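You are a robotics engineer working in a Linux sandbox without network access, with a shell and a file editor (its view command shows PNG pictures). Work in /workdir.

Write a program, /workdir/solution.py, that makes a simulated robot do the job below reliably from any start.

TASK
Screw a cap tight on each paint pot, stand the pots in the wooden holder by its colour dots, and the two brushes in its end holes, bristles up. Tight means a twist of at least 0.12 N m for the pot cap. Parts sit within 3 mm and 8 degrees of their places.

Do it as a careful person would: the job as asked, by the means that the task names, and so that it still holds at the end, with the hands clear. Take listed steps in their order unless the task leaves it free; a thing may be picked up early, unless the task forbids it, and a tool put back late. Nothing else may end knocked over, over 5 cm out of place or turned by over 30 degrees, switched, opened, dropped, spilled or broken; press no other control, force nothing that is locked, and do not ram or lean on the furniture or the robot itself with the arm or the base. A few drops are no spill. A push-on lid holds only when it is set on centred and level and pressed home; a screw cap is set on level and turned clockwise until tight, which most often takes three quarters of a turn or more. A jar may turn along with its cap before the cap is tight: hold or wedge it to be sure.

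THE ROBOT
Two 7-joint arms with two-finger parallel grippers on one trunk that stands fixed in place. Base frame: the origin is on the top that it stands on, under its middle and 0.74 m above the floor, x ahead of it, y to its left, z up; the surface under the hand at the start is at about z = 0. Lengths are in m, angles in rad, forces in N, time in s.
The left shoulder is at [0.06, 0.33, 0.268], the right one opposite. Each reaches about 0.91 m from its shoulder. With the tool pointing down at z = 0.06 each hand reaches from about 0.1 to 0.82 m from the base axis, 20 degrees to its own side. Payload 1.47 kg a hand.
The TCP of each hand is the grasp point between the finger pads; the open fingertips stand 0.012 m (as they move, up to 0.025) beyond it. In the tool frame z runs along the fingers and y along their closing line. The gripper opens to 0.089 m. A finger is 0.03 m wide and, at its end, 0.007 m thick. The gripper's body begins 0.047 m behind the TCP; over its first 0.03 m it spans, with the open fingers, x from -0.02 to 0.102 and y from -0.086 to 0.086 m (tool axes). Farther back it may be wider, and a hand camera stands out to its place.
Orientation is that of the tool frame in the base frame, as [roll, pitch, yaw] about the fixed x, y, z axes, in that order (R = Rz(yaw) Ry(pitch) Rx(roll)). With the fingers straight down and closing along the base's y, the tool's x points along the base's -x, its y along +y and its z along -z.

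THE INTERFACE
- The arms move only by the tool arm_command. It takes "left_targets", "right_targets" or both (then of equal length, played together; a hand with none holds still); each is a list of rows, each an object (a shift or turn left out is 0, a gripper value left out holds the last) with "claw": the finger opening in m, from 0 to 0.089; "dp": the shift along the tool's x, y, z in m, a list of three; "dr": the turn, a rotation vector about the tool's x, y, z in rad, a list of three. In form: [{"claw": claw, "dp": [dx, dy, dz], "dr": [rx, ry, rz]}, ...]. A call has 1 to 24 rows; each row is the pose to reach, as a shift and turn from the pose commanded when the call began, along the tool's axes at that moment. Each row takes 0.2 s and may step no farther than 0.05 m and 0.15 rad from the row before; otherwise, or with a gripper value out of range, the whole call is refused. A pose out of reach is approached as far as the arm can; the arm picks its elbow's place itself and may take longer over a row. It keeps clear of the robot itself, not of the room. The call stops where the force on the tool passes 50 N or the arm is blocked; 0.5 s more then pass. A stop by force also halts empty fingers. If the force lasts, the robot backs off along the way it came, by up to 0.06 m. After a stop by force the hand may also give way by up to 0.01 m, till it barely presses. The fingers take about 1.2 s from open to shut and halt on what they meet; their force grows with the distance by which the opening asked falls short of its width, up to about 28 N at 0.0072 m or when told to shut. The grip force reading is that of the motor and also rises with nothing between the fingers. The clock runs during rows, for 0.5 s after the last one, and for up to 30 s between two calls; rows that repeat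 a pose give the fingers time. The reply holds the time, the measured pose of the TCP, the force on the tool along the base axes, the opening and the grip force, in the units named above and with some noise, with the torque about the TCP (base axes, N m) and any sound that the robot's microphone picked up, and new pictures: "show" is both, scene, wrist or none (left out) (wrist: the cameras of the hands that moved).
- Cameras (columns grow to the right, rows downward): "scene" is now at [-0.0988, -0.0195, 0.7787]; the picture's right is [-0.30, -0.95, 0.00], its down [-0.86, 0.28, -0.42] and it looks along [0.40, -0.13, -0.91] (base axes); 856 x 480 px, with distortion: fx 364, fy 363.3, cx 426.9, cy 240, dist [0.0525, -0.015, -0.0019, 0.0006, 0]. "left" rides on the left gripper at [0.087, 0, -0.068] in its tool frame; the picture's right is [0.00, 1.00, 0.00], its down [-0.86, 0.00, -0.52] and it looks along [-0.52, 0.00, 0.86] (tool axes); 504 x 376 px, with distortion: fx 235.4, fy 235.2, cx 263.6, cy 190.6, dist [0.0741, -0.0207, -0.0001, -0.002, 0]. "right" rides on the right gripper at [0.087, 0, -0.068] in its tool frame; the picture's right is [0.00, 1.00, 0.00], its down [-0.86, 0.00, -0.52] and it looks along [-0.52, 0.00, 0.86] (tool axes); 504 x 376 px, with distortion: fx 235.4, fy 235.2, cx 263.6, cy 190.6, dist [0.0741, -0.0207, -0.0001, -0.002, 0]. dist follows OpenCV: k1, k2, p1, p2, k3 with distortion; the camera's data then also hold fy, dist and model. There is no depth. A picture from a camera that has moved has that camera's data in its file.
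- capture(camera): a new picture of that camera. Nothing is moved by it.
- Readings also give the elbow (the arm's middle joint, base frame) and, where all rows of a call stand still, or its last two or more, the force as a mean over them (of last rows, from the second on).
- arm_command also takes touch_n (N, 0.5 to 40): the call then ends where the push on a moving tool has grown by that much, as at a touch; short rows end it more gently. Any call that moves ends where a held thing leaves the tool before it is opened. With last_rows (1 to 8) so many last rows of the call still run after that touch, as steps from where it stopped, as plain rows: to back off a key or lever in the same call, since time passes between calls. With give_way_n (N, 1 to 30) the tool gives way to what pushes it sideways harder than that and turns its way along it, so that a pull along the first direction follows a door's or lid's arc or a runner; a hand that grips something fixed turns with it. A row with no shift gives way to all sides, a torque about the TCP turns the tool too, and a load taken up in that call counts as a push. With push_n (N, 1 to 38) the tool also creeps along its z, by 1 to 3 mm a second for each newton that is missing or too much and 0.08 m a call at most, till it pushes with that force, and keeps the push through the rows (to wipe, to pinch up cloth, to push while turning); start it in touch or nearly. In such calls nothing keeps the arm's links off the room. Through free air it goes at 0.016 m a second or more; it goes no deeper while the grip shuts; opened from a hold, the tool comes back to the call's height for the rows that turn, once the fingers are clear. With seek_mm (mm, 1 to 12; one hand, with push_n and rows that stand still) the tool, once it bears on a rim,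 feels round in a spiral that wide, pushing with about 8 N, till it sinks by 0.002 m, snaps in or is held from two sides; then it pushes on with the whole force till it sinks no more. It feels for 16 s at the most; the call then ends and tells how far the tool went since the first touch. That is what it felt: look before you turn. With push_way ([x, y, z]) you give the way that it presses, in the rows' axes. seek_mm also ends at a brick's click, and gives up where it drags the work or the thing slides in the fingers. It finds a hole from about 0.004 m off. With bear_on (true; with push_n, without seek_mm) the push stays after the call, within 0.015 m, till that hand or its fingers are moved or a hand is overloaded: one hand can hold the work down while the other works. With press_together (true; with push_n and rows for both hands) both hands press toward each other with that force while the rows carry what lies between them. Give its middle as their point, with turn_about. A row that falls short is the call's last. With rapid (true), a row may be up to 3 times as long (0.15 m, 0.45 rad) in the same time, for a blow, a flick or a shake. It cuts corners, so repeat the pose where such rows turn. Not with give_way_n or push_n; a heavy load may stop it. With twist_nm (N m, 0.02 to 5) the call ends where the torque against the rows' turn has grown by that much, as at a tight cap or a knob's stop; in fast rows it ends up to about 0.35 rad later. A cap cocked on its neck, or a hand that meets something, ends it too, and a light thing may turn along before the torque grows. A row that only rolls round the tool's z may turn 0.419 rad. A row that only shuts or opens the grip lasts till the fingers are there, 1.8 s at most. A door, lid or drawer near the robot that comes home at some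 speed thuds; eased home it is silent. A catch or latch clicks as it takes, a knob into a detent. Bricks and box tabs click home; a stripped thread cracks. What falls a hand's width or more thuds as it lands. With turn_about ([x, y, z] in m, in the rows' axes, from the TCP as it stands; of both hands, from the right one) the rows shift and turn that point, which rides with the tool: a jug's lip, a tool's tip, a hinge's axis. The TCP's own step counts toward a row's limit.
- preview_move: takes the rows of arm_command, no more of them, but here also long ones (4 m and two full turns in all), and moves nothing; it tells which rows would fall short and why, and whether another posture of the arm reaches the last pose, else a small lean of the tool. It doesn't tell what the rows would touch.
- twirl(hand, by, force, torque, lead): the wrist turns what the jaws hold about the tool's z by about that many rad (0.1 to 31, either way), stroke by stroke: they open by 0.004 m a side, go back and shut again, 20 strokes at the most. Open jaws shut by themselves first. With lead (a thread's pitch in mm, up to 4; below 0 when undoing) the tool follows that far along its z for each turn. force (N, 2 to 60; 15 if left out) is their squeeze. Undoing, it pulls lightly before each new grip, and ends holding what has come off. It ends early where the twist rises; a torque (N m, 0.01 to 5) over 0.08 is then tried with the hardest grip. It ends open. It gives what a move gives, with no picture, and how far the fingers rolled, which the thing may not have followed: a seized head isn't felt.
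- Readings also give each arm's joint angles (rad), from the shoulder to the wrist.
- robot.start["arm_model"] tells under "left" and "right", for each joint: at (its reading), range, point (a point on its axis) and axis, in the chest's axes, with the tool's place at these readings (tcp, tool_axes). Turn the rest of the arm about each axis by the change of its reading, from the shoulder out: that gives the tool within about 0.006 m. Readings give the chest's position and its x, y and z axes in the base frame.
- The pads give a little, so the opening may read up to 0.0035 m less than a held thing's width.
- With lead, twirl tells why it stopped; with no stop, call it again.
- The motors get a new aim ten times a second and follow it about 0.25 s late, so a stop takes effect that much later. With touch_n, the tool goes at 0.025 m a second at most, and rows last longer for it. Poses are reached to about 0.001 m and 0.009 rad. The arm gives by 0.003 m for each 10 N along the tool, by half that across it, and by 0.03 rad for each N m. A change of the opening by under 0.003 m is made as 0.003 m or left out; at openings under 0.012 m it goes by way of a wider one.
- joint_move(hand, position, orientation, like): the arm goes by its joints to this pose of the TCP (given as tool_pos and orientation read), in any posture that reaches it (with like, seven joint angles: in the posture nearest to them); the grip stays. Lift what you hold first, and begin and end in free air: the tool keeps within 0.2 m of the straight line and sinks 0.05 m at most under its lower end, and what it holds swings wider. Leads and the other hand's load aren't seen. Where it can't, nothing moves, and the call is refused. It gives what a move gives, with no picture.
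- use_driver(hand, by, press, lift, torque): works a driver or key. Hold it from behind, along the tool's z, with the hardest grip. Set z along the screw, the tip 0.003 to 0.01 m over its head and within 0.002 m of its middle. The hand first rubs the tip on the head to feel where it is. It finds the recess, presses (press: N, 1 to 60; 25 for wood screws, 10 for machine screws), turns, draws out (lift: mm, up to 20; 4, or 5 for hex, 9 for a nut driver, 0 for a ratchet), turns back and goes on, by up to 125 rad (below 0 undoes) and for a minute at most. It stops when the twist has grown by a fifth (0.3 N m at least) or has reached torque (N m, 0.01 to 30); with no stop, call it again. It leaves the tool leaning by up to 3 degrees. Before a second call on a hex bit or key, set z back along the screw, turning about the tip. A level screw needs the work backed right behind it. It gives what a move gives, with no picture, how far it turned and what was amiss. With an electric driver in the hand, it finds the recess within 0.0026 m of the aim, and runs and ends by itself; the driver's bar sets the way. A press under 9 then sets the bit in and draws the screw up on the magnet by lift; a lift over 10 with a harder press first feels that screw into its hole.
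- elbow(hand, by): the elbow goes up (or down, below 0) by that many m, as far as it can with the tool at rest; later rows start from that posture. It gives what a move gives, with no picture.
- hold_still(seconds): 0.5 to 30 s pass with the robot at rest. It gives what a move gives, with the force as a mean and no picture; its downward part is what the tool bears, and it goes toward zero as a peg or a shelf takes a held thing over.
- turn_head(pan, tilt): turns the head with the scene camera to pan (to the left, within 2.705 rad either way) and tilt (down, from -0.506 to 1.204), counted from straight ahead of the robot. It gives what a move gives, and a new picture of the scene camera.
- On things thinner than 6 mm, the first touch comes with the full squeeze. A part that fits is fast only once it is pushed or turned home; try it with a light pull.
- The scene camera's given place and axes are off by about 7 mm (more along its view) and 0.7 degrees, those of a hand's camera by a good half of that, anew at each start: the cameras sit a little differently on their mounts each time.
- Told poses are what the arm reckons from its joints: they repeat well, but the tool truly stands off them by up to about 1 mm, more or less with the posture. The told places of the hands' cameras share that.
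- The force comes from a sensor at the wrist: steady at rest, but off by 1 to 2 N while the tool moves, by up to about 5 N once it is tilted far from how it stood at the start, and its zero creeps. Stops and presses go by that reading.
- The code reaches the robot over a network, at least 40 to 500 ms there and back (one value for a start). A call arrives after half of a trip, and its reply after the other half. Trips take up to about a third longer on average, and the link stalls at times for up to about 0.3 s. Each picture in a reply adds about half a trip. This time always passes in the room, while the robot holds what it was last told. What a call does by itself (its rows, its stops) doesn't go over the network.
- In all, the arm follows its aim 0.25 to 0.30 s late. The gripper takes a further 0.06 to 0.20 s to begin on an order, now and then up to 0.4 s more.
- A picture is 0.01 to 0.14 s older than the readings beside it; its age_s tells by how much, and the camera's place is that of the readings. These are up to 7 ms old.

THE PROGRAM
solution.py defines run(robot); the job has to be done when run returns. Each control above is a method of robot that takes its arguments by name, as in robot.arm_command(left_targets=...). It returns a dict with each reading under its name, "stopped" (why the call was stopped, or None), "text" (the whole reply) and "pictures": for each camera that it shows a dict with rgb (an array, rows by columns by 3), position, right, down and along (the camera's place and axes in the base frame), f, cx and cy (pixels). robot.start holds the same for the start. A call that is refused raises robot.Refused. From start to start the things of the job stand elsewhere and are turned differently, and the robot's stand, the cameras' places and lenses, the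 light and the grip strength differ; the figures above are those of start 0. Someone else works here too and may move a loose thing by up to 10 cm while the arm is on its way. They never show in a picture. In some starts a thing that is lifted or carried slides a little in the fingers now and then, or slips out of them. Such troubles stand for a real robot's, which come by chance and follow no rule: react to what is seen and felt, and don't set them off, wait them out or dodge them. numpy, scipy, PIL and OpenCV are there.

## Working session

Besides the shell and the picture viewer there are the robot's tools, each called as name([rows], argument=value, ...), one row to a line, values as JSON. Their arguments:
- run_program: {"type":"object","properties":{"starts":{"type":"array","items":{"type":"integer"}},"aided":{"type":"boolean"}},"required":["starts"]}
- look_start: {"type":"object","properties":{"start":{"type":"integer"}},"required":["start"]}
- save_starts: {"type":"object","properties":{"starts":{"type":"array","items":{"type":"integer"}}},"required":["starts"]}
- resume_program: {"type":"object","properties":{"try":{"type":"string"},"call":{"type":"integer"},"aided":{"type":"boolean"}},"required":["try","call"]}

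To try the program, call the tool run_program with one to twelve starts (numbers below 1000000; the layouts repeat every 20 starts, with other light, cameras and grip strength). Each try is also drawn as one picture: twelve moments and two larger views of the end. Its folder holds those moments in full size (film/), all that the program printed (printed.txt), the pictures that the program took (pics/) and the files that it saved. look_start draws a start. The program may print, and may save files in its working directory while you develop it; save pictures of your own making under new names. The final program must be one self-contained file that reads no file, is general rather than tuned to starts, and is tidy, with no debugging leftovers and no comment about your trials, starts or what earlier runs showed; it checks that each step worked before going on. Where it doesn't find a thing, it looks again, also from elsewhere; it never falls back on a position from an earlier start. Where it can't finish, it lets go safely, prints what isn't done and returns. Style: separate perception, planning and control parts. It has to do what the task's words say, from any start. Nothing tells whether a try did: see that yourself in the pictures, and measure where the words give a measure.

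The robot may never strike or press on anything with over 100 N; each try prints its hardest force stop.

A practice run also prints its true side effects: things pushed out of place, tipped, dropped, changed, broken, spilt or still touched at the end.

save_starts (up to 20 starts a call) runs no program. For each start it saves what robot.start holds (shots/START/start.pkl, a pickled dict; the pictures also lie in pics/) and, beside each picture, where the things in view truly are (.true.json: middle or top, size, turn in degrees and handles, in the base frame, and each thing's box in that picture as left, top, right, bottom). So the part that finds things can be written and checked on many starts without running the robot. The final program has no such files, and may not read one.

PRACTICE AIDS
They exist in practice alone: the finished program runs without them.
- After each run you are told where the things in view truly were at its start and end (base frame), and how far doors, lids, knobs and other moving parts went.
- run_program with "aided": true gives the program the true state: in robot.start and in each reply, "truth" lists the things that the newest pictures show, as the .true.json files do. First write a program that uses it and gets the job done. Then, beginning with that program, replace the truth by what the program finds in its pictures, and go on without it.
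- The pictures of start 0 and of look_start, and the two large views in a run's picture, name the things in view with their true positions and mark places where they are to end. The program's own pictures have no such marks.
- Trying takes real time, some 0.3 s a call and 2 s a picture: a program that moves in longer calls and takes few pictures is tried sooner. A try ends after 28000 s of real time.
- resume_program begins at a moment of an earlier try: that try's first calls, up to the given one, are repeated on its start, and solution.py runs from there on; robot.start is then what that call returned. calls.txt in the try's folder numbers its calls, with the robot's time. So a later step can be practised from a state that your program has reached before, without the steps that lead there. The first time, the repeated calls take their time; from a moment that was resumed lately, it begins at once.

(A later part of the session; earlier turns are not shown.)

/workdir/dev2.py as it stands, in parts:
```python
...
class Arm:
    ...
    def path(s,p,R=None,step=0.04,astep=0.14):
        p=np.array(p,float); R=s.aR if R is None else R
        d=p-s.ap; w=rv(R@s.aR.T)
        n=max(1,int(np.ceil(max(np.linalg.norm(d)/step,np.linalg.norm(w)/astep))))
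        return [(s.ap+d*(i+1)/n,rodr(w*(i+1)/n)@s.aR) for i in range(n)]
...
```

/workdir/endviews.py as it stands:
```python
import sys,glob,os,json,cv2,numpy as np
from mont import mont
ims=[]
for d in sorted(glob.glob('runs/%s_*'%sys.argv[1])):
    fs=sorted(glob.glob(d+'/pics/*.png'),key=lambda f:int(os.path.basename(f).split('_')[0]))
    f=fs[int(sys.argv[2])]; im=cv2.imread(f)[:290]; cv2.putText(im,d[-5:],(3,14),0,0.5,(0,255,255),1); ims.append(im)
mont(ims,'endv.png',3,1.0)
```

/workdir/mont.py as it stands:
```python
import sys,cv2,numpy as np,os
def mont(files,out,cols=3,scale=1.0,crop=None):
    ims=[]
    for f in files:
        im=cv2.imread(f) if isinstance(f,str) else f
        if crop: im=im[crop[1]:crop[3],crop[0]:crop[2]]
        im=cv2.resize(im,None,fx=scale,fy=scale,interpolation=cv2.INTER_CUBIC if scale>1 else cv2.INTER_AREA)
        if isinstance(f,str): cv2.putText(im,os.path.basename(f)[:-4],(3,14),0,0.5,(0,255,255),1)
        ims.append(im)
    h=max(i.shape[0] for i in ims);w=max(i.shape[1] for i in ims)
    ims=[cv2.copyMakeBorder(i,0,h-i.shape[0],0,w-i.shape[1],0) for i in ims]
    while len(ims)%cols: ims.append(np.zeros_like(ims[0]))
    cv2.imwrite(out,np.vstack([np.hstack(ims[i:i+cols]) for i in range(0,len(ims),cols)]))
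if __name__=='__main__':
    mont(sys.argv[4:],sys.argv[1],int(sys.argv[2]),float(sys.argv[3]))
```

run_program(starts=[3002,3025,3046,3069,3093,3114,3136,3158,3160,3187,3212,3224])

```text
start 3002: the program ran to its end; ended at 1095 s after 696 calls; force stops 0; side effects: none; picture: runs/042_start3002/film.png
truly, at the start (base frame, m): paint pot middle [0.488, -0.05, 0.031], turned 131.0 degrees; paint pot middle [0.459, 0.146, 0.031], turned -86.0 degrees; paint pot middle [0.427, -0.19, 0.031], turned 155.0 degrees; paint pot middle [0.485, 0.018, 0.031], turned 61.0 degrees; paint pot middle [0.459, -0.127, 0.031], turned -103.0 degrees; paint pot middle [0.459, 0.078, 0.031], turned -74.0 degrees; chubby brush middle [0.358, 0.21, 0.025], turned -90.0 degrees; chubby brush middle [0.358, -0.26, 0.025], turned -90.0 degrees; pot cap middle [0.216, 0.144, 0.016], turned -179.0 degrees; pot cap middle [0.231, 0.077, 0.016], turned 107.0 degrees; pot cap middle [0.289, -0.003, 0.016], turned -79.0 degrees; pot cap middle [0.291, -0.068, 0.016], turned -174.0 degrees; pot cap middle [0.241, -0.125, 0.016], turned 16.0 degrees; pot cap middle [0.282, -0.209, 0.016], turned -152.0 degrees; paint holder middle [0.357, -0.025, 0.021], turned -90.0 degrees; paints leaflet middle [0.621, -0.025, 0.142], turned -90.0 degrees
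truly, at the end (base frame, m): paint pot middle [0.366, 0.08, 0.037], turned 137.0 degrees; paint pot middle [0.366, 0.038, 0.037], turned -69.0 degrees; paint pot middle [0.367, -0.004, 0.037], turned -119.0 degrees; paint pot middle [0.366, -0.047, 0.037], turned 69.0 degrees; paint pot middle [0.366, -0.089, 0.037], turned -75.0 degrees; paint pot middle [0.366, -0.13, 0.037], turned -59.0 degrees; chubby brush middle [0.366, 0.123, 0.086], turned 179.0 degrees; chubby brush middle [0.365, -0.173, 0.086], turned 31.0 degrees; pot cap middle [0.366, 0.038, 0.055], turned -12.0 degrees; pot cap middle [0.366, -0.13, 0.055], turned -74.0 degrees; pot cap middle [0.366, -0.047, 0.055], turned 78.0 degrees; pot cap middle [0.366, 0.08, 0.055], turned -2.0 degrees; pot cap middle [0.366, -0.089, 0.055], turned -118.0 degrees; pot cap middle [0.367, -0.004, 0.055], turned 129.0 degrees; blue tape gun middle [0.313, 0.677, 0.029], turned 5.0 degrees
cap the yellow pot
tighten the yellow pot
cap the orange pot
tighten the orange pot
cap the red pot
tighten the red pot
cap the pink pot
tighten the pink pot
cap the blue pot
setback while trying to cap the blue pot: the blue pot is not where it was
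cap the blue pot
tighten the blue pot
cap the brown pot
tighten the brown pot
stand the yellow pot in the holder
stand the orange pot in the holder
stand the red pot in the holder
stand the pink pot in the holder
stand the blue pot in the holder
stand the brown pot in the holder
stand a brush in the first end hole
stand a brush in the second end hole
all done

start 3025: the program ran to its end; ended at 1105 s after 648 calls; force stops 0; side effects: none; picture: runs/042_start3025/film.png
truly, at the start (base frame, m): paint pot middle [0.459, -0.059, 0.031], turned -90.0 degrees; paint pot middle [0.459, 0.146, 0.031], turned -86.0 degrees; paint pot middle [0.433, -0.19, 0.031], turned -18.0 degrees; paint pot middle [0.459, 0.009, 0.031], turned -80.0 degrees; paint pot middle [0.459, -0.127, 0.031], turned -103.0 degrees; paint pot middle [0.471, 0.088, 0.031], turned -57.0 degrees; chubby brush middle [0.358, 0.21, 0.025], turned -90.0 degrees; chubby brush middle [0.358, -0.26, 0.025], turned -90.0 degrees; pot cap middle [0.255, 0.193, 0.016], turned -85.0 degrees; pot cap middle [0.203, 0.089, 0.016], turned 122.0 degrees; pot cap middle [0.282, 0.056, 0.016], turned -150.0 degrees; pot cap middle [0.257, -0.059, 0.016], turned -150.0 degrees; pot cap middle [0.237, -0.134, 0.016], turned -169.0 degrees; pot cap middle [0.256, -0.195, 0.016], turned -70.0 degrees; paints leaflet middle [0.621, -0.025, 0.142], turned -90.0 degrees; paint holder middle [0.357, -0.025, 0.021], turned -90.0 degrees
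truly, at the end (base frame, m): paint pot middle [0.365, 0.079, 0.037], turned -101.0 degrees; paint pot middle [0.364, 0.037, 0.037], turned -57.0 degrees; paint pot middle [0.364, -0.004, 0.037], turned 72.0 degrees; paint pot middle [0.363, -0.047, 0.037], turned 160.0 degrees; paint pot middle [0.363, -0.088, 0.037], turned -58.0 degrees; paint pot middle [0.364, -0.131, 0.037], turned -38.0 degrees; chubby brush middle [0.364, 0.123, 0.086], turned 180.0 degrees; chubby brush middle [0.364, -0.173, 0.086], turned 30.0 degrees; pot cap middle [0.364, 0.037, 0.055], turned 109.0 degrees; pot cap middle [0.364, -0.131, 0.055], turned -70.0 degrees; pot cap middle [0.363, -0.047, 0.055], turned -75.0 degrees; pot cap middle [0.365, 0.079, 0.055], turned 4.0 degrees; pot cap middle [0.363, -0.088, 0.055], turned 71.0 degrees; pot cap middle [0.364, -0.004, 0.055], turned -145.0 degrees; blue tape gun middle [0.313, 0.677, 0.029], turned 5.0 degrees
cap the yellow pot
tighten the yellow pot
cap the orange pot
tighten the orange pot
cap the red pot
tighten the red pot
cap the pink pot
tighten the pink pot
cap the blue pot
tighten the blue pot
cap the brown pot
tighten the brown pot
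stand the yellow pot in the holder
stand the orange pot in the holder
stand the red pot in the holder
stand the pink pot in the holder
stand the blue pot in the holder
stand the brown pot in the holder
stand a brush in the first end hole
stand a brush in the second end hole
all done

start 3046: the program ran to its end; ended at 1371 s after 711 calls; force stops 0; side effects: none; picture: runs/042_start3046/film.png
truly, at the start (base frame, m): paint pot middle [0.475, -0.072, 0.031], turned -58.0 degrees; paint pot middle [0.434, 0.122, 0.031], turned 171.0 degrees; paint pot middle [0.483, -0.226, 0.031], turned 148.0 degrees; paint pot middle [0.459, 0.009, 0.031], turned -80.0 degrees; paint pot middle [0.459, -0.128, 0.031], turned -103.0 degrees; paint pot middle [0.446, 0.066, 0.031], turned 15.0 degrees; chubby brush middle [0.358, 0.21, 0.025], turned -90.0 degrees; chubby brush middle [0.358, -0.26, 0.025], turned -90.0 degrees; pot cap middle [0.154, 0.212, 0.007], turned -24.0 degrees; pot cap middle [0.264, 0.077, 0.016], turned 130.0 degrees; pot cap middle [0.287, 0.008, 0.016], turned -105.0 degrees; pot cap middle [0.257, -0.059, 0.016], turned -150.0 degrees; pot cap middle [0.188, -0.106, 0.013], turned 166.0 degrees; pot cap middle [0.241, -0.185, 0.016], turned 55.0 degrees; paint holder middle [0.357, -0.025, 0.021], turned -90.0 degrees; paints leaflet middle [0.621, -0.025, 0.142], turned -90.0 degrees
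truly, at the end (base frame, m): paint pot middle [0.364, 0.081, 0.037], turned -80.0 degrees; paint pot middle [0.364, 0.037, 0.037], turned -160.0 degrees; paint pot middle [0.364, -0.003, 0.037], turned 133.0 degrees; paint pot middle [0.364, -0.046, 0.037], turned 175.0 degrees; paint pot middle [0.363, -0.087, 0.037], turned -23.0 degrees; paint pot middle [0.365, -0.129, 0.037], turned 14.0 degrees; chubby brush middle [0.364, 0.123, 0.086], turned -179.0 degrees; chubby brush middle [0.364, -0.172, 0.086], turned 28.0 degrees; pot cap middle [0.364, 0.037, 0.055], turned 155.0 degrees; pot cap middle [0.365, -0.129, 0.055], turned -36.0 degrees; pot cap middle [0.364, -0.046, 0.055], turned -46.0 degrees; pot cap middle [0.364, 0.081, 0.055], turned 69.0 degrees; pot cap middle [0.363, -0.087, 0.055], turned 95.0 degrees; pot cap middle [0.364, -0.003, 0.055], turned -95.0 degrees; blue tape gun middle [0.314, 0.677, 0.029], turned 5.0 degrees
cap the yellow pot
tighten the yellow pot
cap the orange pot
tighten the orange pot
cap the red pot
tighten the red pot
cap the pink pot
tighten the pink pot
cap the blue pot
setback while trying to cap the blue pot: the blue pot is not where it was
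cap the blue pot
tighten the blue pot
cap the brown pot
tighten the brown pot
stand the yellow pot in the holder
stand the orange pot in the holder
stand the red pot in the holder
stand the pink pot in the holder
stand the blue pot in the holder
stand the brown pot in the holder
stand a brush in the first end hole
stand a brush in the second end hole
all done

start 3069: the program ran to its end; ended at 1134 s after 637 calls; force stops 0; side effects: none; picture: runs/042_start3069/film.png
truly, at the start (base frame, m): paint pot middle [0.459, -0.109, 0.031], turned -90.0 degrees; paint pot middle [0.481, 0.125, 0.031], turned -33.0 degrees; paint pot middle [0.459, -0.231, 0.031], turned 114.0 degrees; paint pot middle [0.459, -0.041, 0.031], turned -80.0 degrees; paint pot middle [0.459, -0.177, 0.031], turned -103.0 degrees; paint pot middle [0.459, 0.028, 0.031], turned -74.0 degrees; chubby brush middle [0.358, 0.16, 0.025], turned -90.0 degrees; chubby brush middle [0.358, -0.31, 0.025], turned -90.0 degrees; pot cap middle [0.24, 0.132, 0.016], turned 44.0 degrees; pot cap middle [0.287, 0.045, 0.016], turned 170.0 degrees; pot cap middle [0.216, -0.001, 0.016], turned 160.0 degrees; pot cap middle [0.257, -0.109, 0.016], turned -150.0 degrees; pot cap middle [0.265, -0.177, 0.016], turned -110.0 degrees; pot cap middle [0.221, -0.243, 0.016], turned -152.0 degrees; paints leaflet middle [0.621, -0.075, 0.142], turned -90.0 degrees; paint holder middle [0.357, -0.075, 0.021], turned -90.0 degrees
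truly, at the end (base frame, m): paint pot middle [0.365, 0.03, 0.037], turned 167.0 degrees; paint pot middle [0.365, -0.011, 0.037], turned -23.0 degrees; paint pot middle [0.365, -0.053, 0.037], turned -155.0 degrees; paint pot middle [0.366, -0.095, 0.037], turned -62.0 degrees; paint pot middle [0.366, -0.137, 0.037], turned -26.0 degrees; paint pot middle [0.366, -0.179, 0.037], turned -58.0 degrees; chubby brush middle [0.365, 0.073, 0.086], turned 164.0 degrees; chubby brush middle [0.367, -0.222, 0.086], turned 15.0 degrees; pot cap middle [0.365, -0.011, 0.055], turned -156.0 degrees; pot cap middle [0.366, -0.179, 0.055], turned 21.0 degrees; pot cap middle [0.366, -0.095, 0.055], turned -31.0 degrees; pot cap middle [0.365, 0.03, 0.055], turned -88.0 degrees; pot cap middle [0.366, -0.137, 0.055], turned 162.0 degrees; pot cap middle [0.365, -0.053, 0.055], turned 149.0 degrees; blue tape gun middle [0.313, 0.627, 0.029], turned 5.0 degrees
cap the yellow pot
tighten the yellow pot
cap the orange pot
tighten the orange pot
cap the red pot
tighten the red pot
cap the pink pot
tighten the pink pot
cap the blue pot
tighten the blue pot
cap the brown pot
tighten the brown pot
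stand the yellow pot in the holder
stand the orange pot in the holder
stand the red pot in the holder
stand the pink pot in the holder
stand the blue pot in the holder
stand the brown pot in the holder
stand a brush in the first end hole
stand a brush in the second end hole
all done

start 3093: the program ran to its end; ended at 1081 s after 630 calls; force stops 0; side effects: none; picture: runs/042_start3093/film.png
truly, at the start (base frame, m): paint pot middle [0.459, -0.059, 0.031], turned -90.0 degrees; paint pot middle [0.459, 0.146, 0.031], turned -86.0 degrees; paint pot middle [0.444, -0.203, 0.031], turned 13.0 degrees; paint pot middle [0.459, 0.009, 0.031], turned -80.0 degrees; paint pot middle [0.468, -0.111, 0.031], turned -18.0 degrees; paint pot middle [0.459, 0.078, 0.031], turned -74.0 degrees; chubby brush middle [0.358, 0.21, 0.025], turned -90.0 degrees; chubby brush middle [0.358, -0.26, 0.025], turned -90.0 degrees; pot cap middle [0.204, 0.162, 0.016], turned -138.0 degrees; pot cap middle [0.214, 0.085, 0.016], turned -160.0 degrees; pot cap middle [0.278, 0.04, 0.016], turned -17.0 degrees; pot cap middle [0.199, -0.048, 0.016], turned 85.0 degrees; pot cap middle [0.265, -0.127, 0.016], turned -110.0 degrees; pot cap middle [0.203, -0.147, 0.016], turned 31.0 degrees; paint holder middle [0.357, -0.025, 0.021], turned -90.0 degrees; paints project board middle [0.462, -0.025, 0.013], turned -90.0 degrees
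truly, at the end (base frame, m): paint pot middle [0.367, 0.08, 0.037], turned -59.0 degrees; paint pot middle [0.366, 0.039, 0.037], turned -71.0 degrees; paint pot middle [0.367, -0.003, 0.037], turned 116.0 degrees; paint pot middle [0.367, -0.044, 0.037], turned -33.0 degrees; paint pot middle [0.367, -0.087, 0.037], turned 60.0 degrees; paint pot middle [0.367, -0.128, 0.037], turned -56.0 degrees; chubby brush middle [0.366, 0.124, 0.086], turned 179.0 degrees; chubby brush middle [0.367, -0.172, 0.086], turned 30.0 degrees; pot cap middle [0.366, 0.039, 0.055], turned 27.0 degrees; pot cap middle [0.367, -0.128, 0.055], turned 8.0 degrees; pot cap middle [0.367, -0.044, 0.055], turned -136.0 degrees; pot cap middle [0.367, 0.08, 0.055], turned -92.0 degrees; pot cap middle [0.367, -0.087, 0.055], turned 134.0 degrees; pot cap middle [0.367, -0.003, 0.055], turned -31.0 degrees; blue tape gun middle [0.314, 0.677, 0.029], turned 5.0 degrees
cap the yellow pot
tighten the yellow pot
cap the orange pot
tighten the orange pot
cap the red pot
tighten the red pot
cap the pink pot
tighten the pink pot
cap the blue pot
tighten the blue pot
cap the brown pot
tighten the brown pot
stand the yellow pot in the holder
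stand the orange pot in the holder
stand the red pot in the holder
stand the pink pot in the holder
stand the blue pot in the holder
stand the brown pot in the holder
stand a brush in the first end hole
stand a brush in the second end hole
all done

start 3114: the program ran to its end; ended at 1041 s after 652 calls; force stops 0; side effects: none; picture: runs/042_start3114/film.png
truly, at the start (base frame, m): paint pot middle [0.459, -0.059, 0.031], turned -90.0 degrees; paint pot middle [0.444, 0.129, 0.031], turned 4.0 degrees; paint pot middle [0.475, -0.187, 0.031], turned 49.0 degrees; paint pot middle [0.451, -0.003, 0.031], turned -54.0 degrees; paint pot middle [0.479, -0.122, 0.031], turned 116.0 degrees; paint pot middle [0.446, 0.058, 0.031], turned -19.0 degrees; chubby brush middle [0.358, 0.21, 0.025], turned -90.0 degrees; chubby brush middle [0.358, -0.26, 0.025], turned -90.0 degrees; pot cap middle [0.28, 0.143, 0.016], turned 180.0 degrees; pot cap middle [0.243, 0.071, 0.016], turned 99.0 degrees; pot cap middle [0.215, 0.01, 0.016], turned 146.0 degrees; pot cap middle [0.232, -0.068, 0.016], turned -67.0 degrees; pot cap middle [0.265, -0.127, 0.016], turned -110.0 degrees; pot cap middle [0.201, -0.155, 0.016], turned 66.0 degrees; paint holder middle [0.357, -0.025, 0.021], turned -90.0 degrees; paints project board middle [0.462, -0.025, 0.013], turned -90.0 degrees
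truly, at the end (base frame, m): paint pot middle [0.362, 0.081, 0.037], turned -16.0 degrees; paint pot middle [0.362, 0.039, 0.037], turned 4.0 degrees; paint pot middle [0.362, -0.002, 0.037], turned 155.0 degrees; paint pot middle [0.362, -0.044, 0.037], turned 6.0 degrees; paint pot middle [0.362, -0.086, 0.037], turned 105.0 degrees; paint pot middle [0.362, -0.128, 0.037], turned 147.0 degrees; chubby brush middle [0.362, 0.125, 0.086], turned -180.0 degrees; chubby brush middle [0.363, -0.171, 0.086], turned 29.0 degrees; pot cap middle [0.362, 0.039, 0.055], turned 14.0 degrees; pot cap middle [0.362, -0.128, 0.055], turned 101.0 degrees; pot cap middle [0.362, -0.044, 0.055], turned -4.0 degrees; pot cap middle [0.362, 0.081, 0.055], turned 157.0 degrees; pot cap middle [0.362, -0.086, 0.055], turned 45.0 degrees; pot cap middle [0.362, -0.002, 0.055], turned 22.0 degrees; blue tape gun middle [0.314, 0.677, 0.029], turned 5.0 degrees
cap the yellow pot
tighten the yellow pot
cap the orange pot
tighten the orange pot
cap the red pot
tighten the red pot
cap the pink pot
tighten the pink pot
cap the blue pot
tighten the blue pot
cap the brown pot
tighten the brown pot
stand the yellow pot in the holder
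stand the orange pot in the holder
stand the red pot in the holder
stand the pink pot in the holder
stand the blue pot in the holder
stand the brown pot in the holder
stand a brush in the first end hole
stand a brush in the second end hole
all done

start 3136: the program ran to its end; ended at 1139 s after 692 calls; force stops 0; side effects: none; picture: runs/042_start3136/film.png
truly, at the start (base frame, m): paint pot middle [0.409, -0.059, 0.031], turned -90.0 degrees; paint pot middle [0.409, 0.146, 0.031], turned -86.0 degrees; paint pot middle [0.438, -0.201, 0.031], turned -59.0 degrees; paint pot middle [0.408, 0.038, 0.031], turned -34.0 degrees; paint pot middle [0.409, -0.127, 0.031], turned -103.0 degrees; paint pot middle [0.436, 0.094, 0.031], turned 176.0 degrees; chubby brush middle [0.308, 0.21, 0.025], turned -90.0 degrees; chubby brush middle [0.308, -0.26, 0.025], turned -90.0 degrees; pot cap middle [0.205, 0.178, 0.016], turned -82.0 degrees; pot cap middle [0.214, 0.077, 0.016], turned 130.0 degrees; pot cap middle [0.15, 0.021, 0.016], turned -123.0 degrees; pot cap middle [0.234, -0.064, 0.016], turned 165.0 degrees; pot cap middle [0.215, -0.127, 0.016], turned -110.0 degrees; pot cap middle [0.184, -0.229, 0.016], turned -32.0 degrees; paints leaflet middle [0.571, -0.025, 0.142], turned -90.0 degrees; paints project board middle [0.412, -0.025, 0.013], turned -90.0 degrees
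truly, at the end (base frame, m): paint pot middle [0.317, 0.08, 0.037], turned -31.0 degrees; paint pot middle [0.317, 0.039, 0.037], turned -70.0 degrees; paint pot middle [0.316, -0.004, 0.037], turned -35.0 degrees; paint pot middle [0.316, -0.046, 0.037], turned -3.0 degrees; paint pot middle [0.315, -0.088, 0.037], turned -42.0 degrees; paint pot middle [0.315, -0.13, 0.037], turned -167.0 degrees; chubby brush middle [0.319, 0.124, 0.086], turned 164.0 degrees; chubby brush middle [0.314, -0.172, 0.086], turned 30.0 degrees; pot cap middle [0.317, 0.039, 0.055], turned 99.0 degrees; pot cap middle [0.315, -0.13, 0.055], turned -63.0 degrees; pot cap middle [0.316, -0.046, 0.055], turned 58.0 degrees; pot cap middle [0.317, 0.08, 0.055], turned 19.0 degrees; pot cap middle [0.315, -0.088, 0.055], turned 146.0 degrees; pot cap middle [0.316, -0.004, 0.055], turned -174.0 degrees; blue tape gun middle [0.263, 0.677, 0.029], turned 5.0 degrees
cap the yellow pot
setback while trying to cap the yellow pot: the right fingers shut to 0.0000 m, not on what was meant
cap the yellow pot
tighten the yellow pot
cap the orange pot
tighten the orange pot
cap the red pot
tighten the red pot
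cap the pink pot
tighten the pink pot
cap the blue pot
tighten the blue pot
cap the brown pot
tighten the brown pot
stand the yellow pot in the holder
stand the orange pot in the holder
stand the red pot in the holder
stand the pink pot in the holder
stand the blue pot in the holder
stand the brown pot in the holder
stand a brush in the first end hole
stand a brush in the second end hole
all done

start 3158: the program ran to its end; ended at 1071 s after 684 calls; force stops 0; side effects: none; picture: runs/042_start3158/film.png
truly, at the start (base frame, m): paint pot middle [0.377, -0.118, 0.031], turned -26.0 degrees; paint pot middle [0.429, 0.101, 0.031], turned 113.0 degrees; paint pot middle [0.409, -0.246, 0.031], turned -97.0 degrees; paint pot middle [0.409, -0.041, 0.031], turned -80.0 degrees; paint pot middle [0.445, -0.135, 0.031], turned -5.0 degrees; paint pot middle [0.409, 0.028, 0.031], turned -74.0 degrees; chubby brush middle [0.308, 0.16, 0.025], turned -90.0 degrees; chubby brush middle [0.308, -0.31, 0.025], turned -90.0 degrees; pot cap middle [0.157, 0.117, 0.016], turned 11.0 degrees; pot cap middle [0.148, -0.003, 0.016], turned -16.0 degrees; pot cap middle [0.204, -0.041, 0.016], turned 170.0 degrees; pot cap middle [0.207, -0.109, 0.016], turned -150.0 degrees; pot cap middle [0.176, -0.185, 0.016], turned 111.0 degrees; pot cap middle [0.206, -0.245, 0.016], turned -70.0 degrees; paints leaflet middle [0.571, -0.075, 0.142], turned -90.0 degrees; paint holder middle [0.307, -0.075, 0.021], turned -90.0 degrees
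truly, at the end (base frame, m): paint pot middle [0.313, 0.032, 0.037], turned 49.0 degrees; paint pot middle [0.313, -0.011, 0.037], turned 107.0 degrees; paint pot middle [0.314, -0.053, 0.037], turned -7.0 degrees; paint pot middle [0.313, -0.094, 0.037], turned 145.0 degrees; paint pot middle [0.313, -0.135, 0.037], turned -35.0 degrees; paint pot middle [0.313, -0.179, 0.037], turned -56.0 degrees; chubby brush middle [0.313, 0.074, 0.086], turned 166.0 degrees; chubby brush middle [0.313, -0.221, 0.086], turned 30.0 degrees; pot cap middle [0.313, -0.011, 0.055], turned 156.0 degrees; pot cap middle [0.313, -0.179, 0.055], turned 152.0 degrees; pot cap middle [0.313, -0.094, 0.055], turned -175.0 degrees; pot cap middle [0.313, -0.135, 0.055], turned 15.0 degrees; pot cap middle [0.313, 0.032, 0.055], turned 21.0 degrees; pot cap middle [0.314, -0.053, 0.055], turned -145.0 degrees; blue tape gun middle [0.263, 0.627, 0.029], turned 5.0 degrees
cap the yellow pot
tighten the yellow pot
cap the orange pot
tighten the orange pot
cap the red pot
tighten the red pot
cap the pink pot
tighten the pink pot
cap the blue pot
tighten the blue pot
cap the brown pot
tighten the brown pot
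stand the yellow pot in the holder
stand the orange pot in the holder
stand the red pot in the holder
stand the pink pot in the holder
stand the blue pot in the holder
stand the brown pot in the holder
stand a brush in the first end hole
stand a brush in the second end hole
all done

start 3160: the program ran to its end; ended at 1185 s after 668 calls; force stops 0; side effects: none; picture: runs/042_start3160/film.png
truly, at the start (base frame, m): paint pot middle [0.409, -0.159, 0.031], turned -90.0 degrees; paint pot middle [0.406, 0.054, 0.031], turned 86.0 degrees; paint pot middle [0.395, -0.312, 0.031], turned 163.0 degrees; paint pot middle [0.409, -0.091, 0.031], turned -80.0 degrees; paint pot middle [0.409, -0.227, 0.031], turned -103.0 degrees; paint pot middle [0.389, -0.009, 0.031], turned -54.0 degrees; chubby brush middle [0.308, 0.11, 0.025], turned -90.0 degrees; chubby brush middle [0.308, -0.36, 0.025], turned -90.0 degrees; pot cap middle [0.1, 0.038, 0.007], turned -102.0 degrees; pot cap middle [0.214, -0.023, 0.016], turned 130.0 degrees; pot cap middle [0.156, -0.115, 0.016], turned -64.0 degrees; pot cap middle [0.159, -0.193, 0.016], turned 94.0 degrees; pot cap middle [0.239, -0.24, 0.016], turned 5.0 degrees; pot cap middle [0.179, -0.282, 0.016], turned 7.0 degrees; paints leaflet middle [0.571, -0.125, 0.142], turned -90.0 degrees; paints project board middle [0.412, -0.125, 0.013], turned -90.0 degrees
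truly, at the end (base frame, m): paint pot middle [0.313, -0.019, 0.037], turned -12.0 degrees; paint pot middle [0.314, -0.063, 0.037], turned 162.0 degrees; paint pot middle [0.313, -0.105, 0.037], turned -77.0 degrees; paint pot middle [0.314, -0.147, 0.037], turned -19.0 degrees; paint pot middle [0.313, -0.189, 0.037], turned -27.0 degrees; paint pot middle [0.315, -0.23, 0.037], turned 171.0 degrees; chubby brush middle [0.314, 0.022, 0.086], turned 166.0 degrees; chubby brush middle [0.313, -0.273, 0.086], turned 15.0 degrees; pot cap middle [0.314, -0.063, 0.055], turned -176.0 degrees; pot cap middle [0.315, -0.23, 0.055], turned 160.0 degrees; pot cap middle [0.314, -0.147, 0.055], turned -153.0 degrees; pot cap middle [0.313, -0.019, 0.055], turned 21.0 degrees; pot cap middle [0.313, -0.189, 0.055], turned -84.0 degrees; pot cap middle [0.313, -0.105, 0.055], turned -172.0 degrees; blue tape gun middle [0.263, 0.577, 0.029], turned 5.0 degrees
cap the yellow pot
tighten the yellow pot
cap the orange pot
tighten the orange pot
cap the red pot
tighten the red pot
cap the pink pot
tighten the pink pot
cap the blue pot
tighten the blue pot
cap the brown pot
tighten the brown pot
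stand the yellow pot in the holder
stand the orange pot in the holder
stand the red pot in the holder
stand the pink pot in the holder
stand the blue pot in the holder
stand the brown pot in the holder
stand a brush in the first end hole
stand a brush in the second end hole
all done

start 3187: the program ran to its end; ended at 1054 s after 674 calls; force stops 0; side effects: none; picture: runs/042_start3187/film.png
truly, at the start (base frame, m): paint pot middle [0.409, -0.159, 0.031], turned -90.0 degrees; paint pot middle [0.381, 0.049, 0.031], turned 127.0 degrees; paint pot middle [0.409, -0.296, 0.031], turned -97.0 degrees; paint pot middle [0.409, -0.091, 0.031], turned -80.0 degrees; paint pot middle [0.409, -0.227, 0.031], turned -103.0 degrees; paint pot middle [0.409, -0.022, 0.031], turned -74.0 degrees; chubby brush middle [0.308, 0.11, 0.025], turned -90.0 degrees; chubby brush middle [0.308, -0.36, 0.025], turned -90.0 degrees; pot cap middle [0.15, 0.031, 0.016], turned -51.0 degrees; pot cap middle [0.181, -0.04, 0.016], turned -166.0 degrees; pot cap middle [0.239, -0.094, 0.016], turned 160.0 degrees; pot cap middle [0.138, -0.211, 0.012], turned 173.0 degrees; pot cap middle [0.201, -0.232, 0.016], turned 134.0 degrees; pot cap middle [0.137, -0.27, 0.012], turned 4.0 degrees; paints leaflet middle [0.571, -0.125, 0.142], turned -90.0 degrees; paints project board middle [0.412, -0.125, 0.013], turned -90.0 degrees
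truly, at the end (base frame, m): paint pot middle [0.313, -0.021, 0.037], turned -15.0 degrees; paint pot middle [0.313, -0.064, 0.037], turned -23.0 degrees; paint pot middle [0.313, -0.105, 0.037], turned 9.0 degrees; paint pot middle [0.313, -0.147, 0.037], turned -35.0 degrees; paint pot middle [0.312, -0.189, 0.037], turned -28.0 degrees; paint pot middle [0.312, -0.232, 0.037], turned -44.0 degrees; chubby brush middle [0.313, 0.021, 0.086], turned 166.0 degrees; chubby brush middle [0.312, -0.274, 0.086], turned 14.0 degrees; pot cap middle [0.313, -0.064, 0.055], turned -51.0 degrees; pot cap middle [0.312, -0.232, 0.055], turned 74.0 degrees; pot cap middle [0.313, -0.147, 0.055], turned 9.0 degrees; pot cap middle [0.313, -0.021, 0.055], turned 69.0 degrees; pot cap middle [0.312, -0.189, 0.055], turned 44.0 degrees; pot cap middle [0.313, -0.105, 0.055], turned -84.0 degrees; blue tape gun middle [0.263, 0.577, 0.029], turned 5.0 degrees
cap the yellow pot
tighten the yellow pot
cap the orange pot
tighten the orange pot
cap the red pot
tighten the red pot
cap the pink pot
tighten the pink pot
cap the blue pot
tighten the blue pot
cap the brown pot
tighten the brown pot
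stand the yellow pot in the holder
stand the orange pot in the holder
stand the red pot in the holder
stand the pink pot in the holder
stand the blue pot in the holder
stand the brown pot in the holder
stand a brush in the first end hole
stand a brush in the second end hole
all done

start 3212: the program ran to its end; ended at 1277 s after 731 calls; force stops 0; side effects: none; picture: runs/042_start3212/film.png
truly, at the start (base frame, m): paint pot middle [0.482, -0.172, 0.031], turned 118.0 degrees; paint pot middle [0.443, 0.068, 0.031], turned 57.0 degrees; paint pot middle [0.427, -0.312, 0.031], turned -47.0 degrees; paint pot middle [0.491, -0.1, 0.031], turned -11.0 degrees; paint pot middle [0.459, -0.227, 0.031], turned -103.0 degrees; paint pot middle [0.459, -0.022, 0.031], turned -74.0 degrees; chubby brush middle [0.358, 0.11, 0.025], turned -90.0 degrees; chubby brush middle [0.358, -0.36, 0.025], turned -90.0 degrees; pot cap middle [0.14, 0.061, 0.007], turned 69.0 degrees; pot cap middle [0.24, -0.006, 0.016], turned -170.0 degrees; pot cap middle [0.235, -0.103, 0.016], turned -72.0 degrees; pot cap middle [0.22, -0.165, 0.016], turned -124.0 degrees; pot cap middle [0.188, -0.254, 0.012], turned 110.0 degrees; pot cap middle [0.254, -0.343, 0.016], turned 3.0 degrees; paint holder middle [0.357, -0.125, 0.021], turned -90.0 degrees; paints project board middle [0.462, -0.125, 0.013], turned -90.0 degrees
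truly, at the end (base frame, m): paint pot middle [0.364, -0.019, 0.037], turned 99.0 degrees; paint pot middle [0.362, -0.061, 0.037], turned -108.0 degrees; paint pot middle [0.364, -0.103, 0.037], turned 58.0 degrees; paint pot middle [0.364, -0.144, 0.037], turned -79.0 degrees; paint pot middle [0.364, -0.187, 0.037], turned -58.0 degrees; paint pot middle [0.365, -0.229, 0.037], turned -51.0 degrees; chubby brush middle [0.362, 0.023, 0.086], turned 165.0 degrees; chubby brush middle [0.363, -0.273, 0.086], turned 19.0 degrees; pot cap middle [0.362, -0.061, 0.055], turned 55.0 degrees; pot cap middle [0.365, -0.229, 0.055], turned 2.0 degrees; pot cap middle [0.364, -0.144, 0.055], turned 14.0 degrees; pot cap middle [0.364, -0.019, 0.055], turned 66.0 degrees; pot cap middle [0.364, -0.187, 0.055], turned -52.0 degrees; pot cap middle [0.364, -0.103, 0.055], turned -57.0 degrees; blue tape gun middle [0.313, 0.577, 0.029], turned 5.0 degrees
cap the yellow pot
tighten the yellow pot
cap the orange pot
tighten the orange pot
cap the red pot
tighten the red pot
cap the pink pot
tighten the pink pot
cap the blue pot
tighten the blue pot
cap the brown pot
tighten the brown pot
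stand the yellow pot in the holder
stand the orange pot in the holder
stand the red pot in the holder
stand the pink pot in the holder
stand the blue pot in the holder
stand the brown pot in the holder
stand a brush in the first end hole
stand a brush in the second end hole
stand a brush in the second end hole
all done

start 3224: the program ran to its end; ended at 1142 s after 728 calls; force stops 0; side effects: none; picture: runs/042_start3224/film.png
truly, at the start (base frame, m): paint pot middle [0.438, -0.055, 0.031], turned -177.0 degrees; paint pot middle [0.448, 0.143, 0.031], turned 170.0 degrees; paint pot middle [0.478, -0.242, 0.031], turned 81.0 degrees; paint pot middle [0.431, 0.011, 0.031], turned -45.0 degrees; paint pot middle [0.433, -0.129, 0.031], turned 10.0 degrees; paint pot middle [0.422, 0.091, 0.031], turned 99.0 degrees; chubby brush middle [0.358, 0.21, 0.025], turned -90.0 degrees; chubby brush middle [0.358, -0.26, 0.025], turned -90.0 degrees; pot cap middle [0.193, 0.189, 0.014], turned 149.0 degrees; pot cap middle [0.233, 0.079, 0.016], turned -116.0 degrees; pot cap middle [0.254, 0.009, 0.016], turned 170.0 degrees; pot cap middle [0.188, -0.053, 0.013], turned -140.0 degrees; pot cap middle [0.191, -0.161, 0.013], turned 33.0 degrees; pot cap middle [0.231, -0.223, 0.016], turned -24.0 degrees; paints leaflet middle [0.621, -0.025, 0.142], turned -90.0 degrees; paint holder middle [0.357, -0.025, 0.021], turned -90.0 degrees
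truly, at the end (base frame, m): paint pot middle [0.366, 0.08, 0.037], turned -130.0 degrees; paint pot middle [0.366, 0.038, 0.037], turned -146.0 degrees; paint pot middle [0.366, -0.004, 0.037], turned 96.0 degrees; paint pot middle [0.366, -0.046, 0.037], turned -30.0 degrees; paint pot middle [0.366, -0.087, 0.037], turned 58.0 degrees; paint pot middle [0.367, -0.13, 0.037], turned -49.0 degrees; chubby brush middle [0.365, 0.124, 0.086], turned 179.0 degrees; chubby brush middle [0.367, -0.173, 0.086], turned 30.0 degrees; pot cap middle [0.366, 0.038, 0.055], turned -11.0 degrees; pot cap middle [0.367, -0.13, 0.055], turned -99.0 degrees; pot cap middle [0.366, -0.046, 0.055], turned -10.0 degrees; pot cap middle [0.366, 0.08, 0.055], turned 132.0 degrees; pot cap middle [0.366, -0.087, 0.055], turned -59.0 degrees; pot cap middle [0.366, -0.004, 0.055], turned -158.0 degrees; blue tape gun middle [0.313, 0.677, 0.029], turned 5.0 degrees
cap the yellow pot
tighten the yellow pot
cap the orange pot
setback while trying to cap the orange pot: the right fingers shut to 0.0000 m, not on what was meant
cap the orange pot
tighten the orange pot
cap the red pot
tighten the red pot
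cap the pink pot
tighten the pink pot
cap the blue pot
tighten the blue pot
cap the brown pot
tighten the brown pot
stand the yellow pot in the holder
stand the orange pot in the holder
stand the red pot in the holder
stand the pink pot in the holder
stand the blue pot in the holder
stand the brown pot in the holder
stand a brush in the first end hole
stand a brush in the second end hole
all done
```

```bash
cd /workdir && python3 endviews.py 042 -1; P=runs/042_start3212/pics; F=$(ls $P/*.png | xargs -n1 basename | sort -n | tail -32); echo $F; python3 mont.py m1.png 4 0.75 $(for f in $(echo "$F" | grep -v scene | sed -n '4,24p' | awk 'NR<=6 || NR==8 || NR==10|| (NR>=12 && NR<=19)'); do echo $P/$f; done)
```

```text
692_left.png 697_left.png 701_left.png 703_left.png 711_right.png 717_right.png 721_right.png 723_right.png 726_right.png 732_scene.png 734_left.png 736_left.png 738_left.png 740_left.png 743_right.png 745_right.png 747_right.png 749_right.png 753_left.png 755_left.png 760_left.png 761_left.png 763_left.png 770_scene.png 772_left.png 774_left.png 776_left.png 778_left.png 781_right.png 783_right.png 785_right.png 787_right.png
```

View /workdir/endv.png

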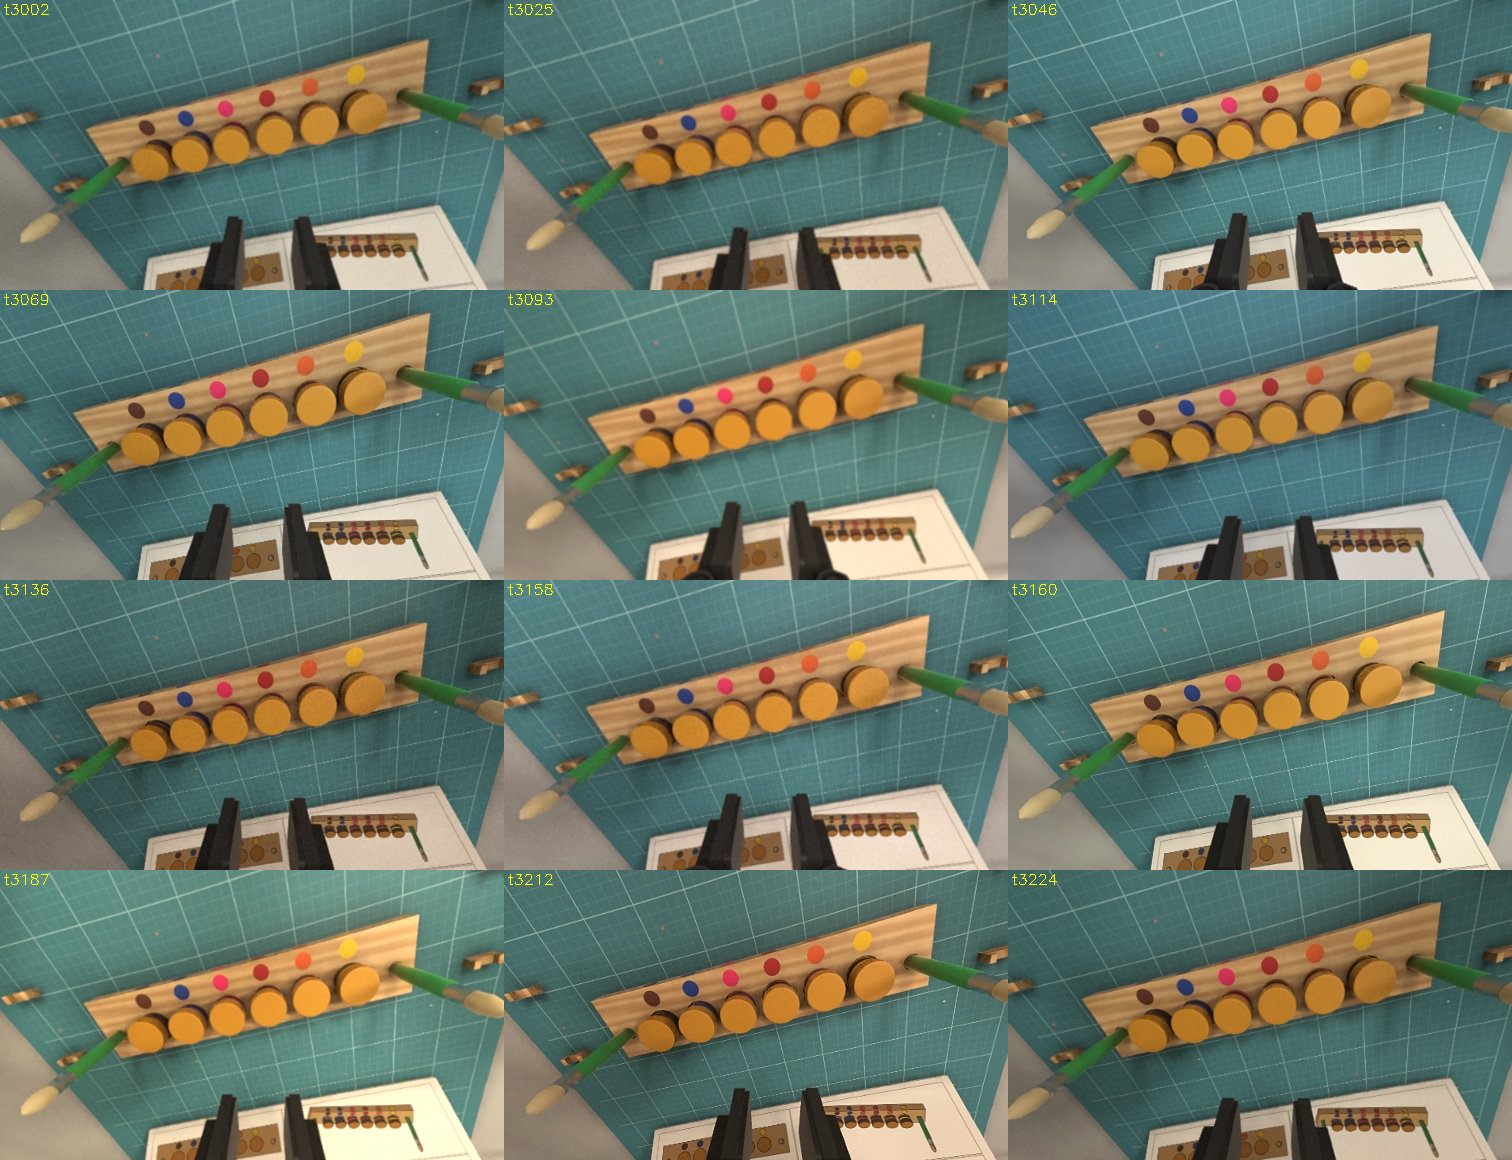

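View /workdir/m1.png

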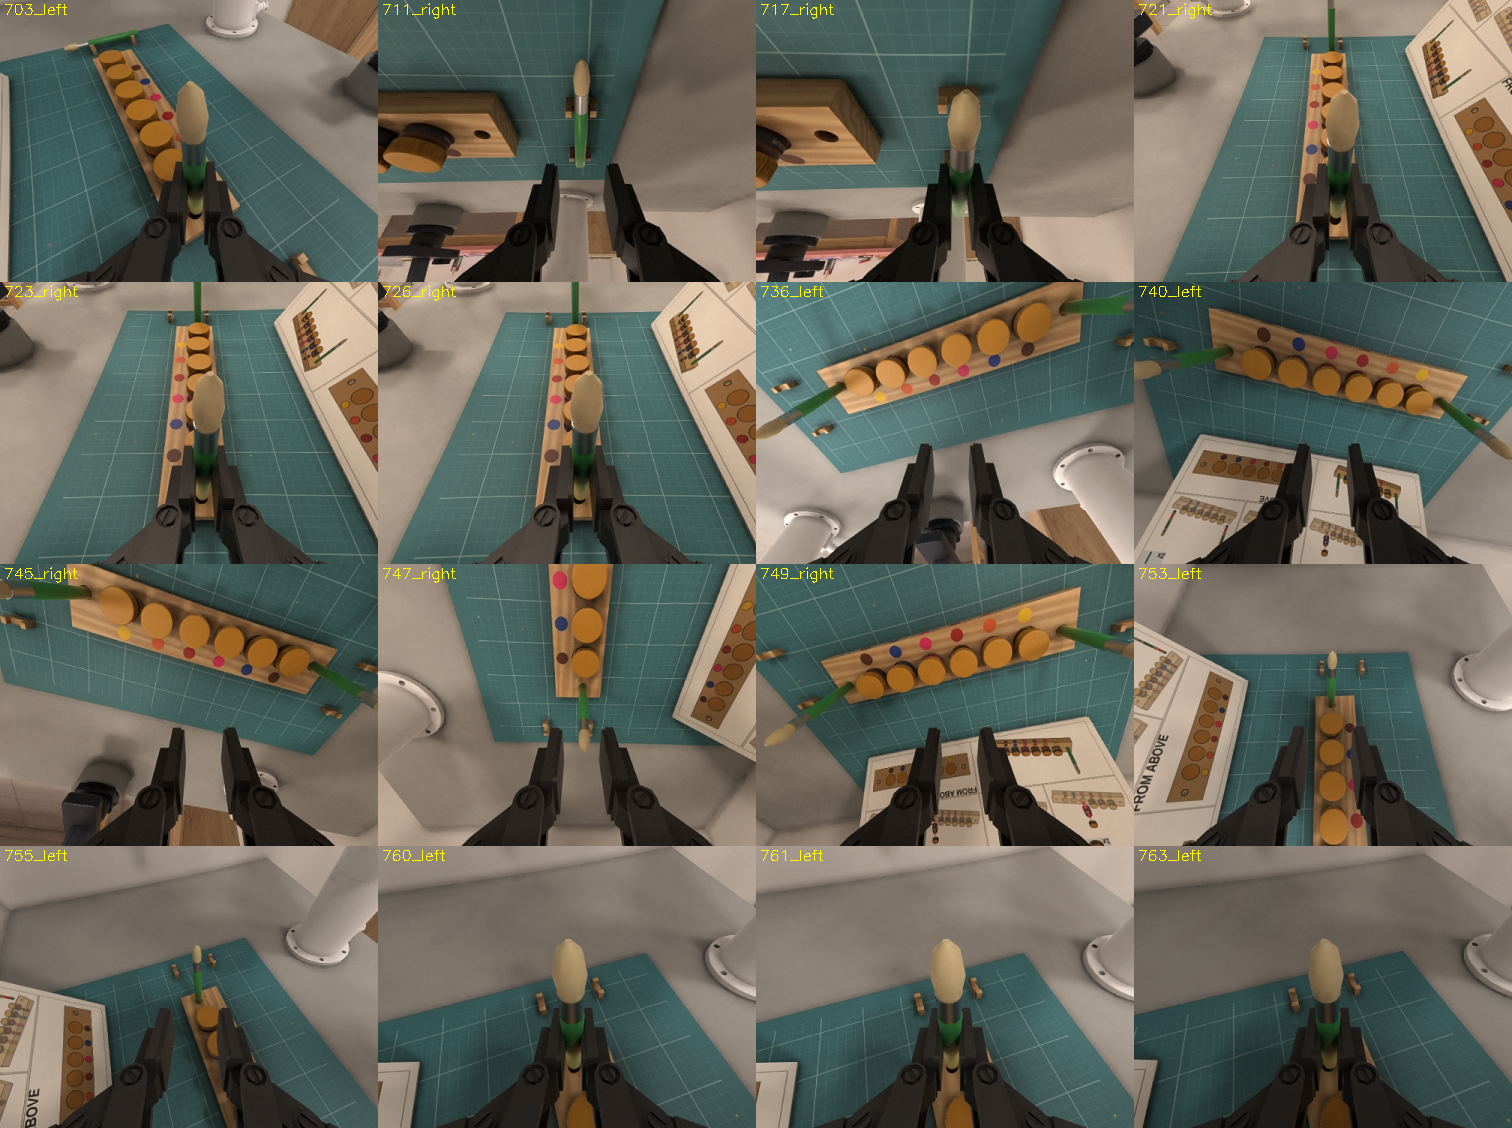

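```bash
cd /workdir && cat > t_inc.py <<'EOF'
import glob,os,cv2,json,numpy as np
from mont import mont
rows=[]
for d in ('040_start2128','042_start3136','042_start3224','040_start2091','042_start3002','042_start3046'):
    fs=sorted(glob.glob('runs/%s/pics/*.png'%d),key=lambda f:int(os.path.basename(f).split('_')[0]))
    sc=[i for i,f in enumerate(fs) if 'scene' in f and not os.path.basename(f).startswith('000')]
    ims=[]
    for i in (sc[0],sc[1]):
        im=cv2.imread(fs[i]); im=cv2.resize(im[60:330,280:660],None,fx=1.1,fy=1.1,interpolation=cv2.INTER_CUBIC); cv2.putText(im,d[-4:]+' '+os.path.basename(fs[i])[:-4],(3,14),0,0.5,(0,255,255),1); ims.append(im)
    for i in ((sc[1]-1,) if d[-4:] in('2128','3136','3224') else (sc[1]-2,)):
        im=cv2.resize(cv2.imread(fs[i]),None,fx=0.79,fy=0.79); cv2.putText(im,os.path.basename(fs[i])[:-4],(3,14),0,0.5,(0,255,255),1); ims.insert(1,im)
    rows+=ims
mont(rows[:9],'m1.png',3,1.0); mont(rows[9:],'m2.png',3,1.0)
EOF
python3 t_inc.py
```

```text
(no output)
```

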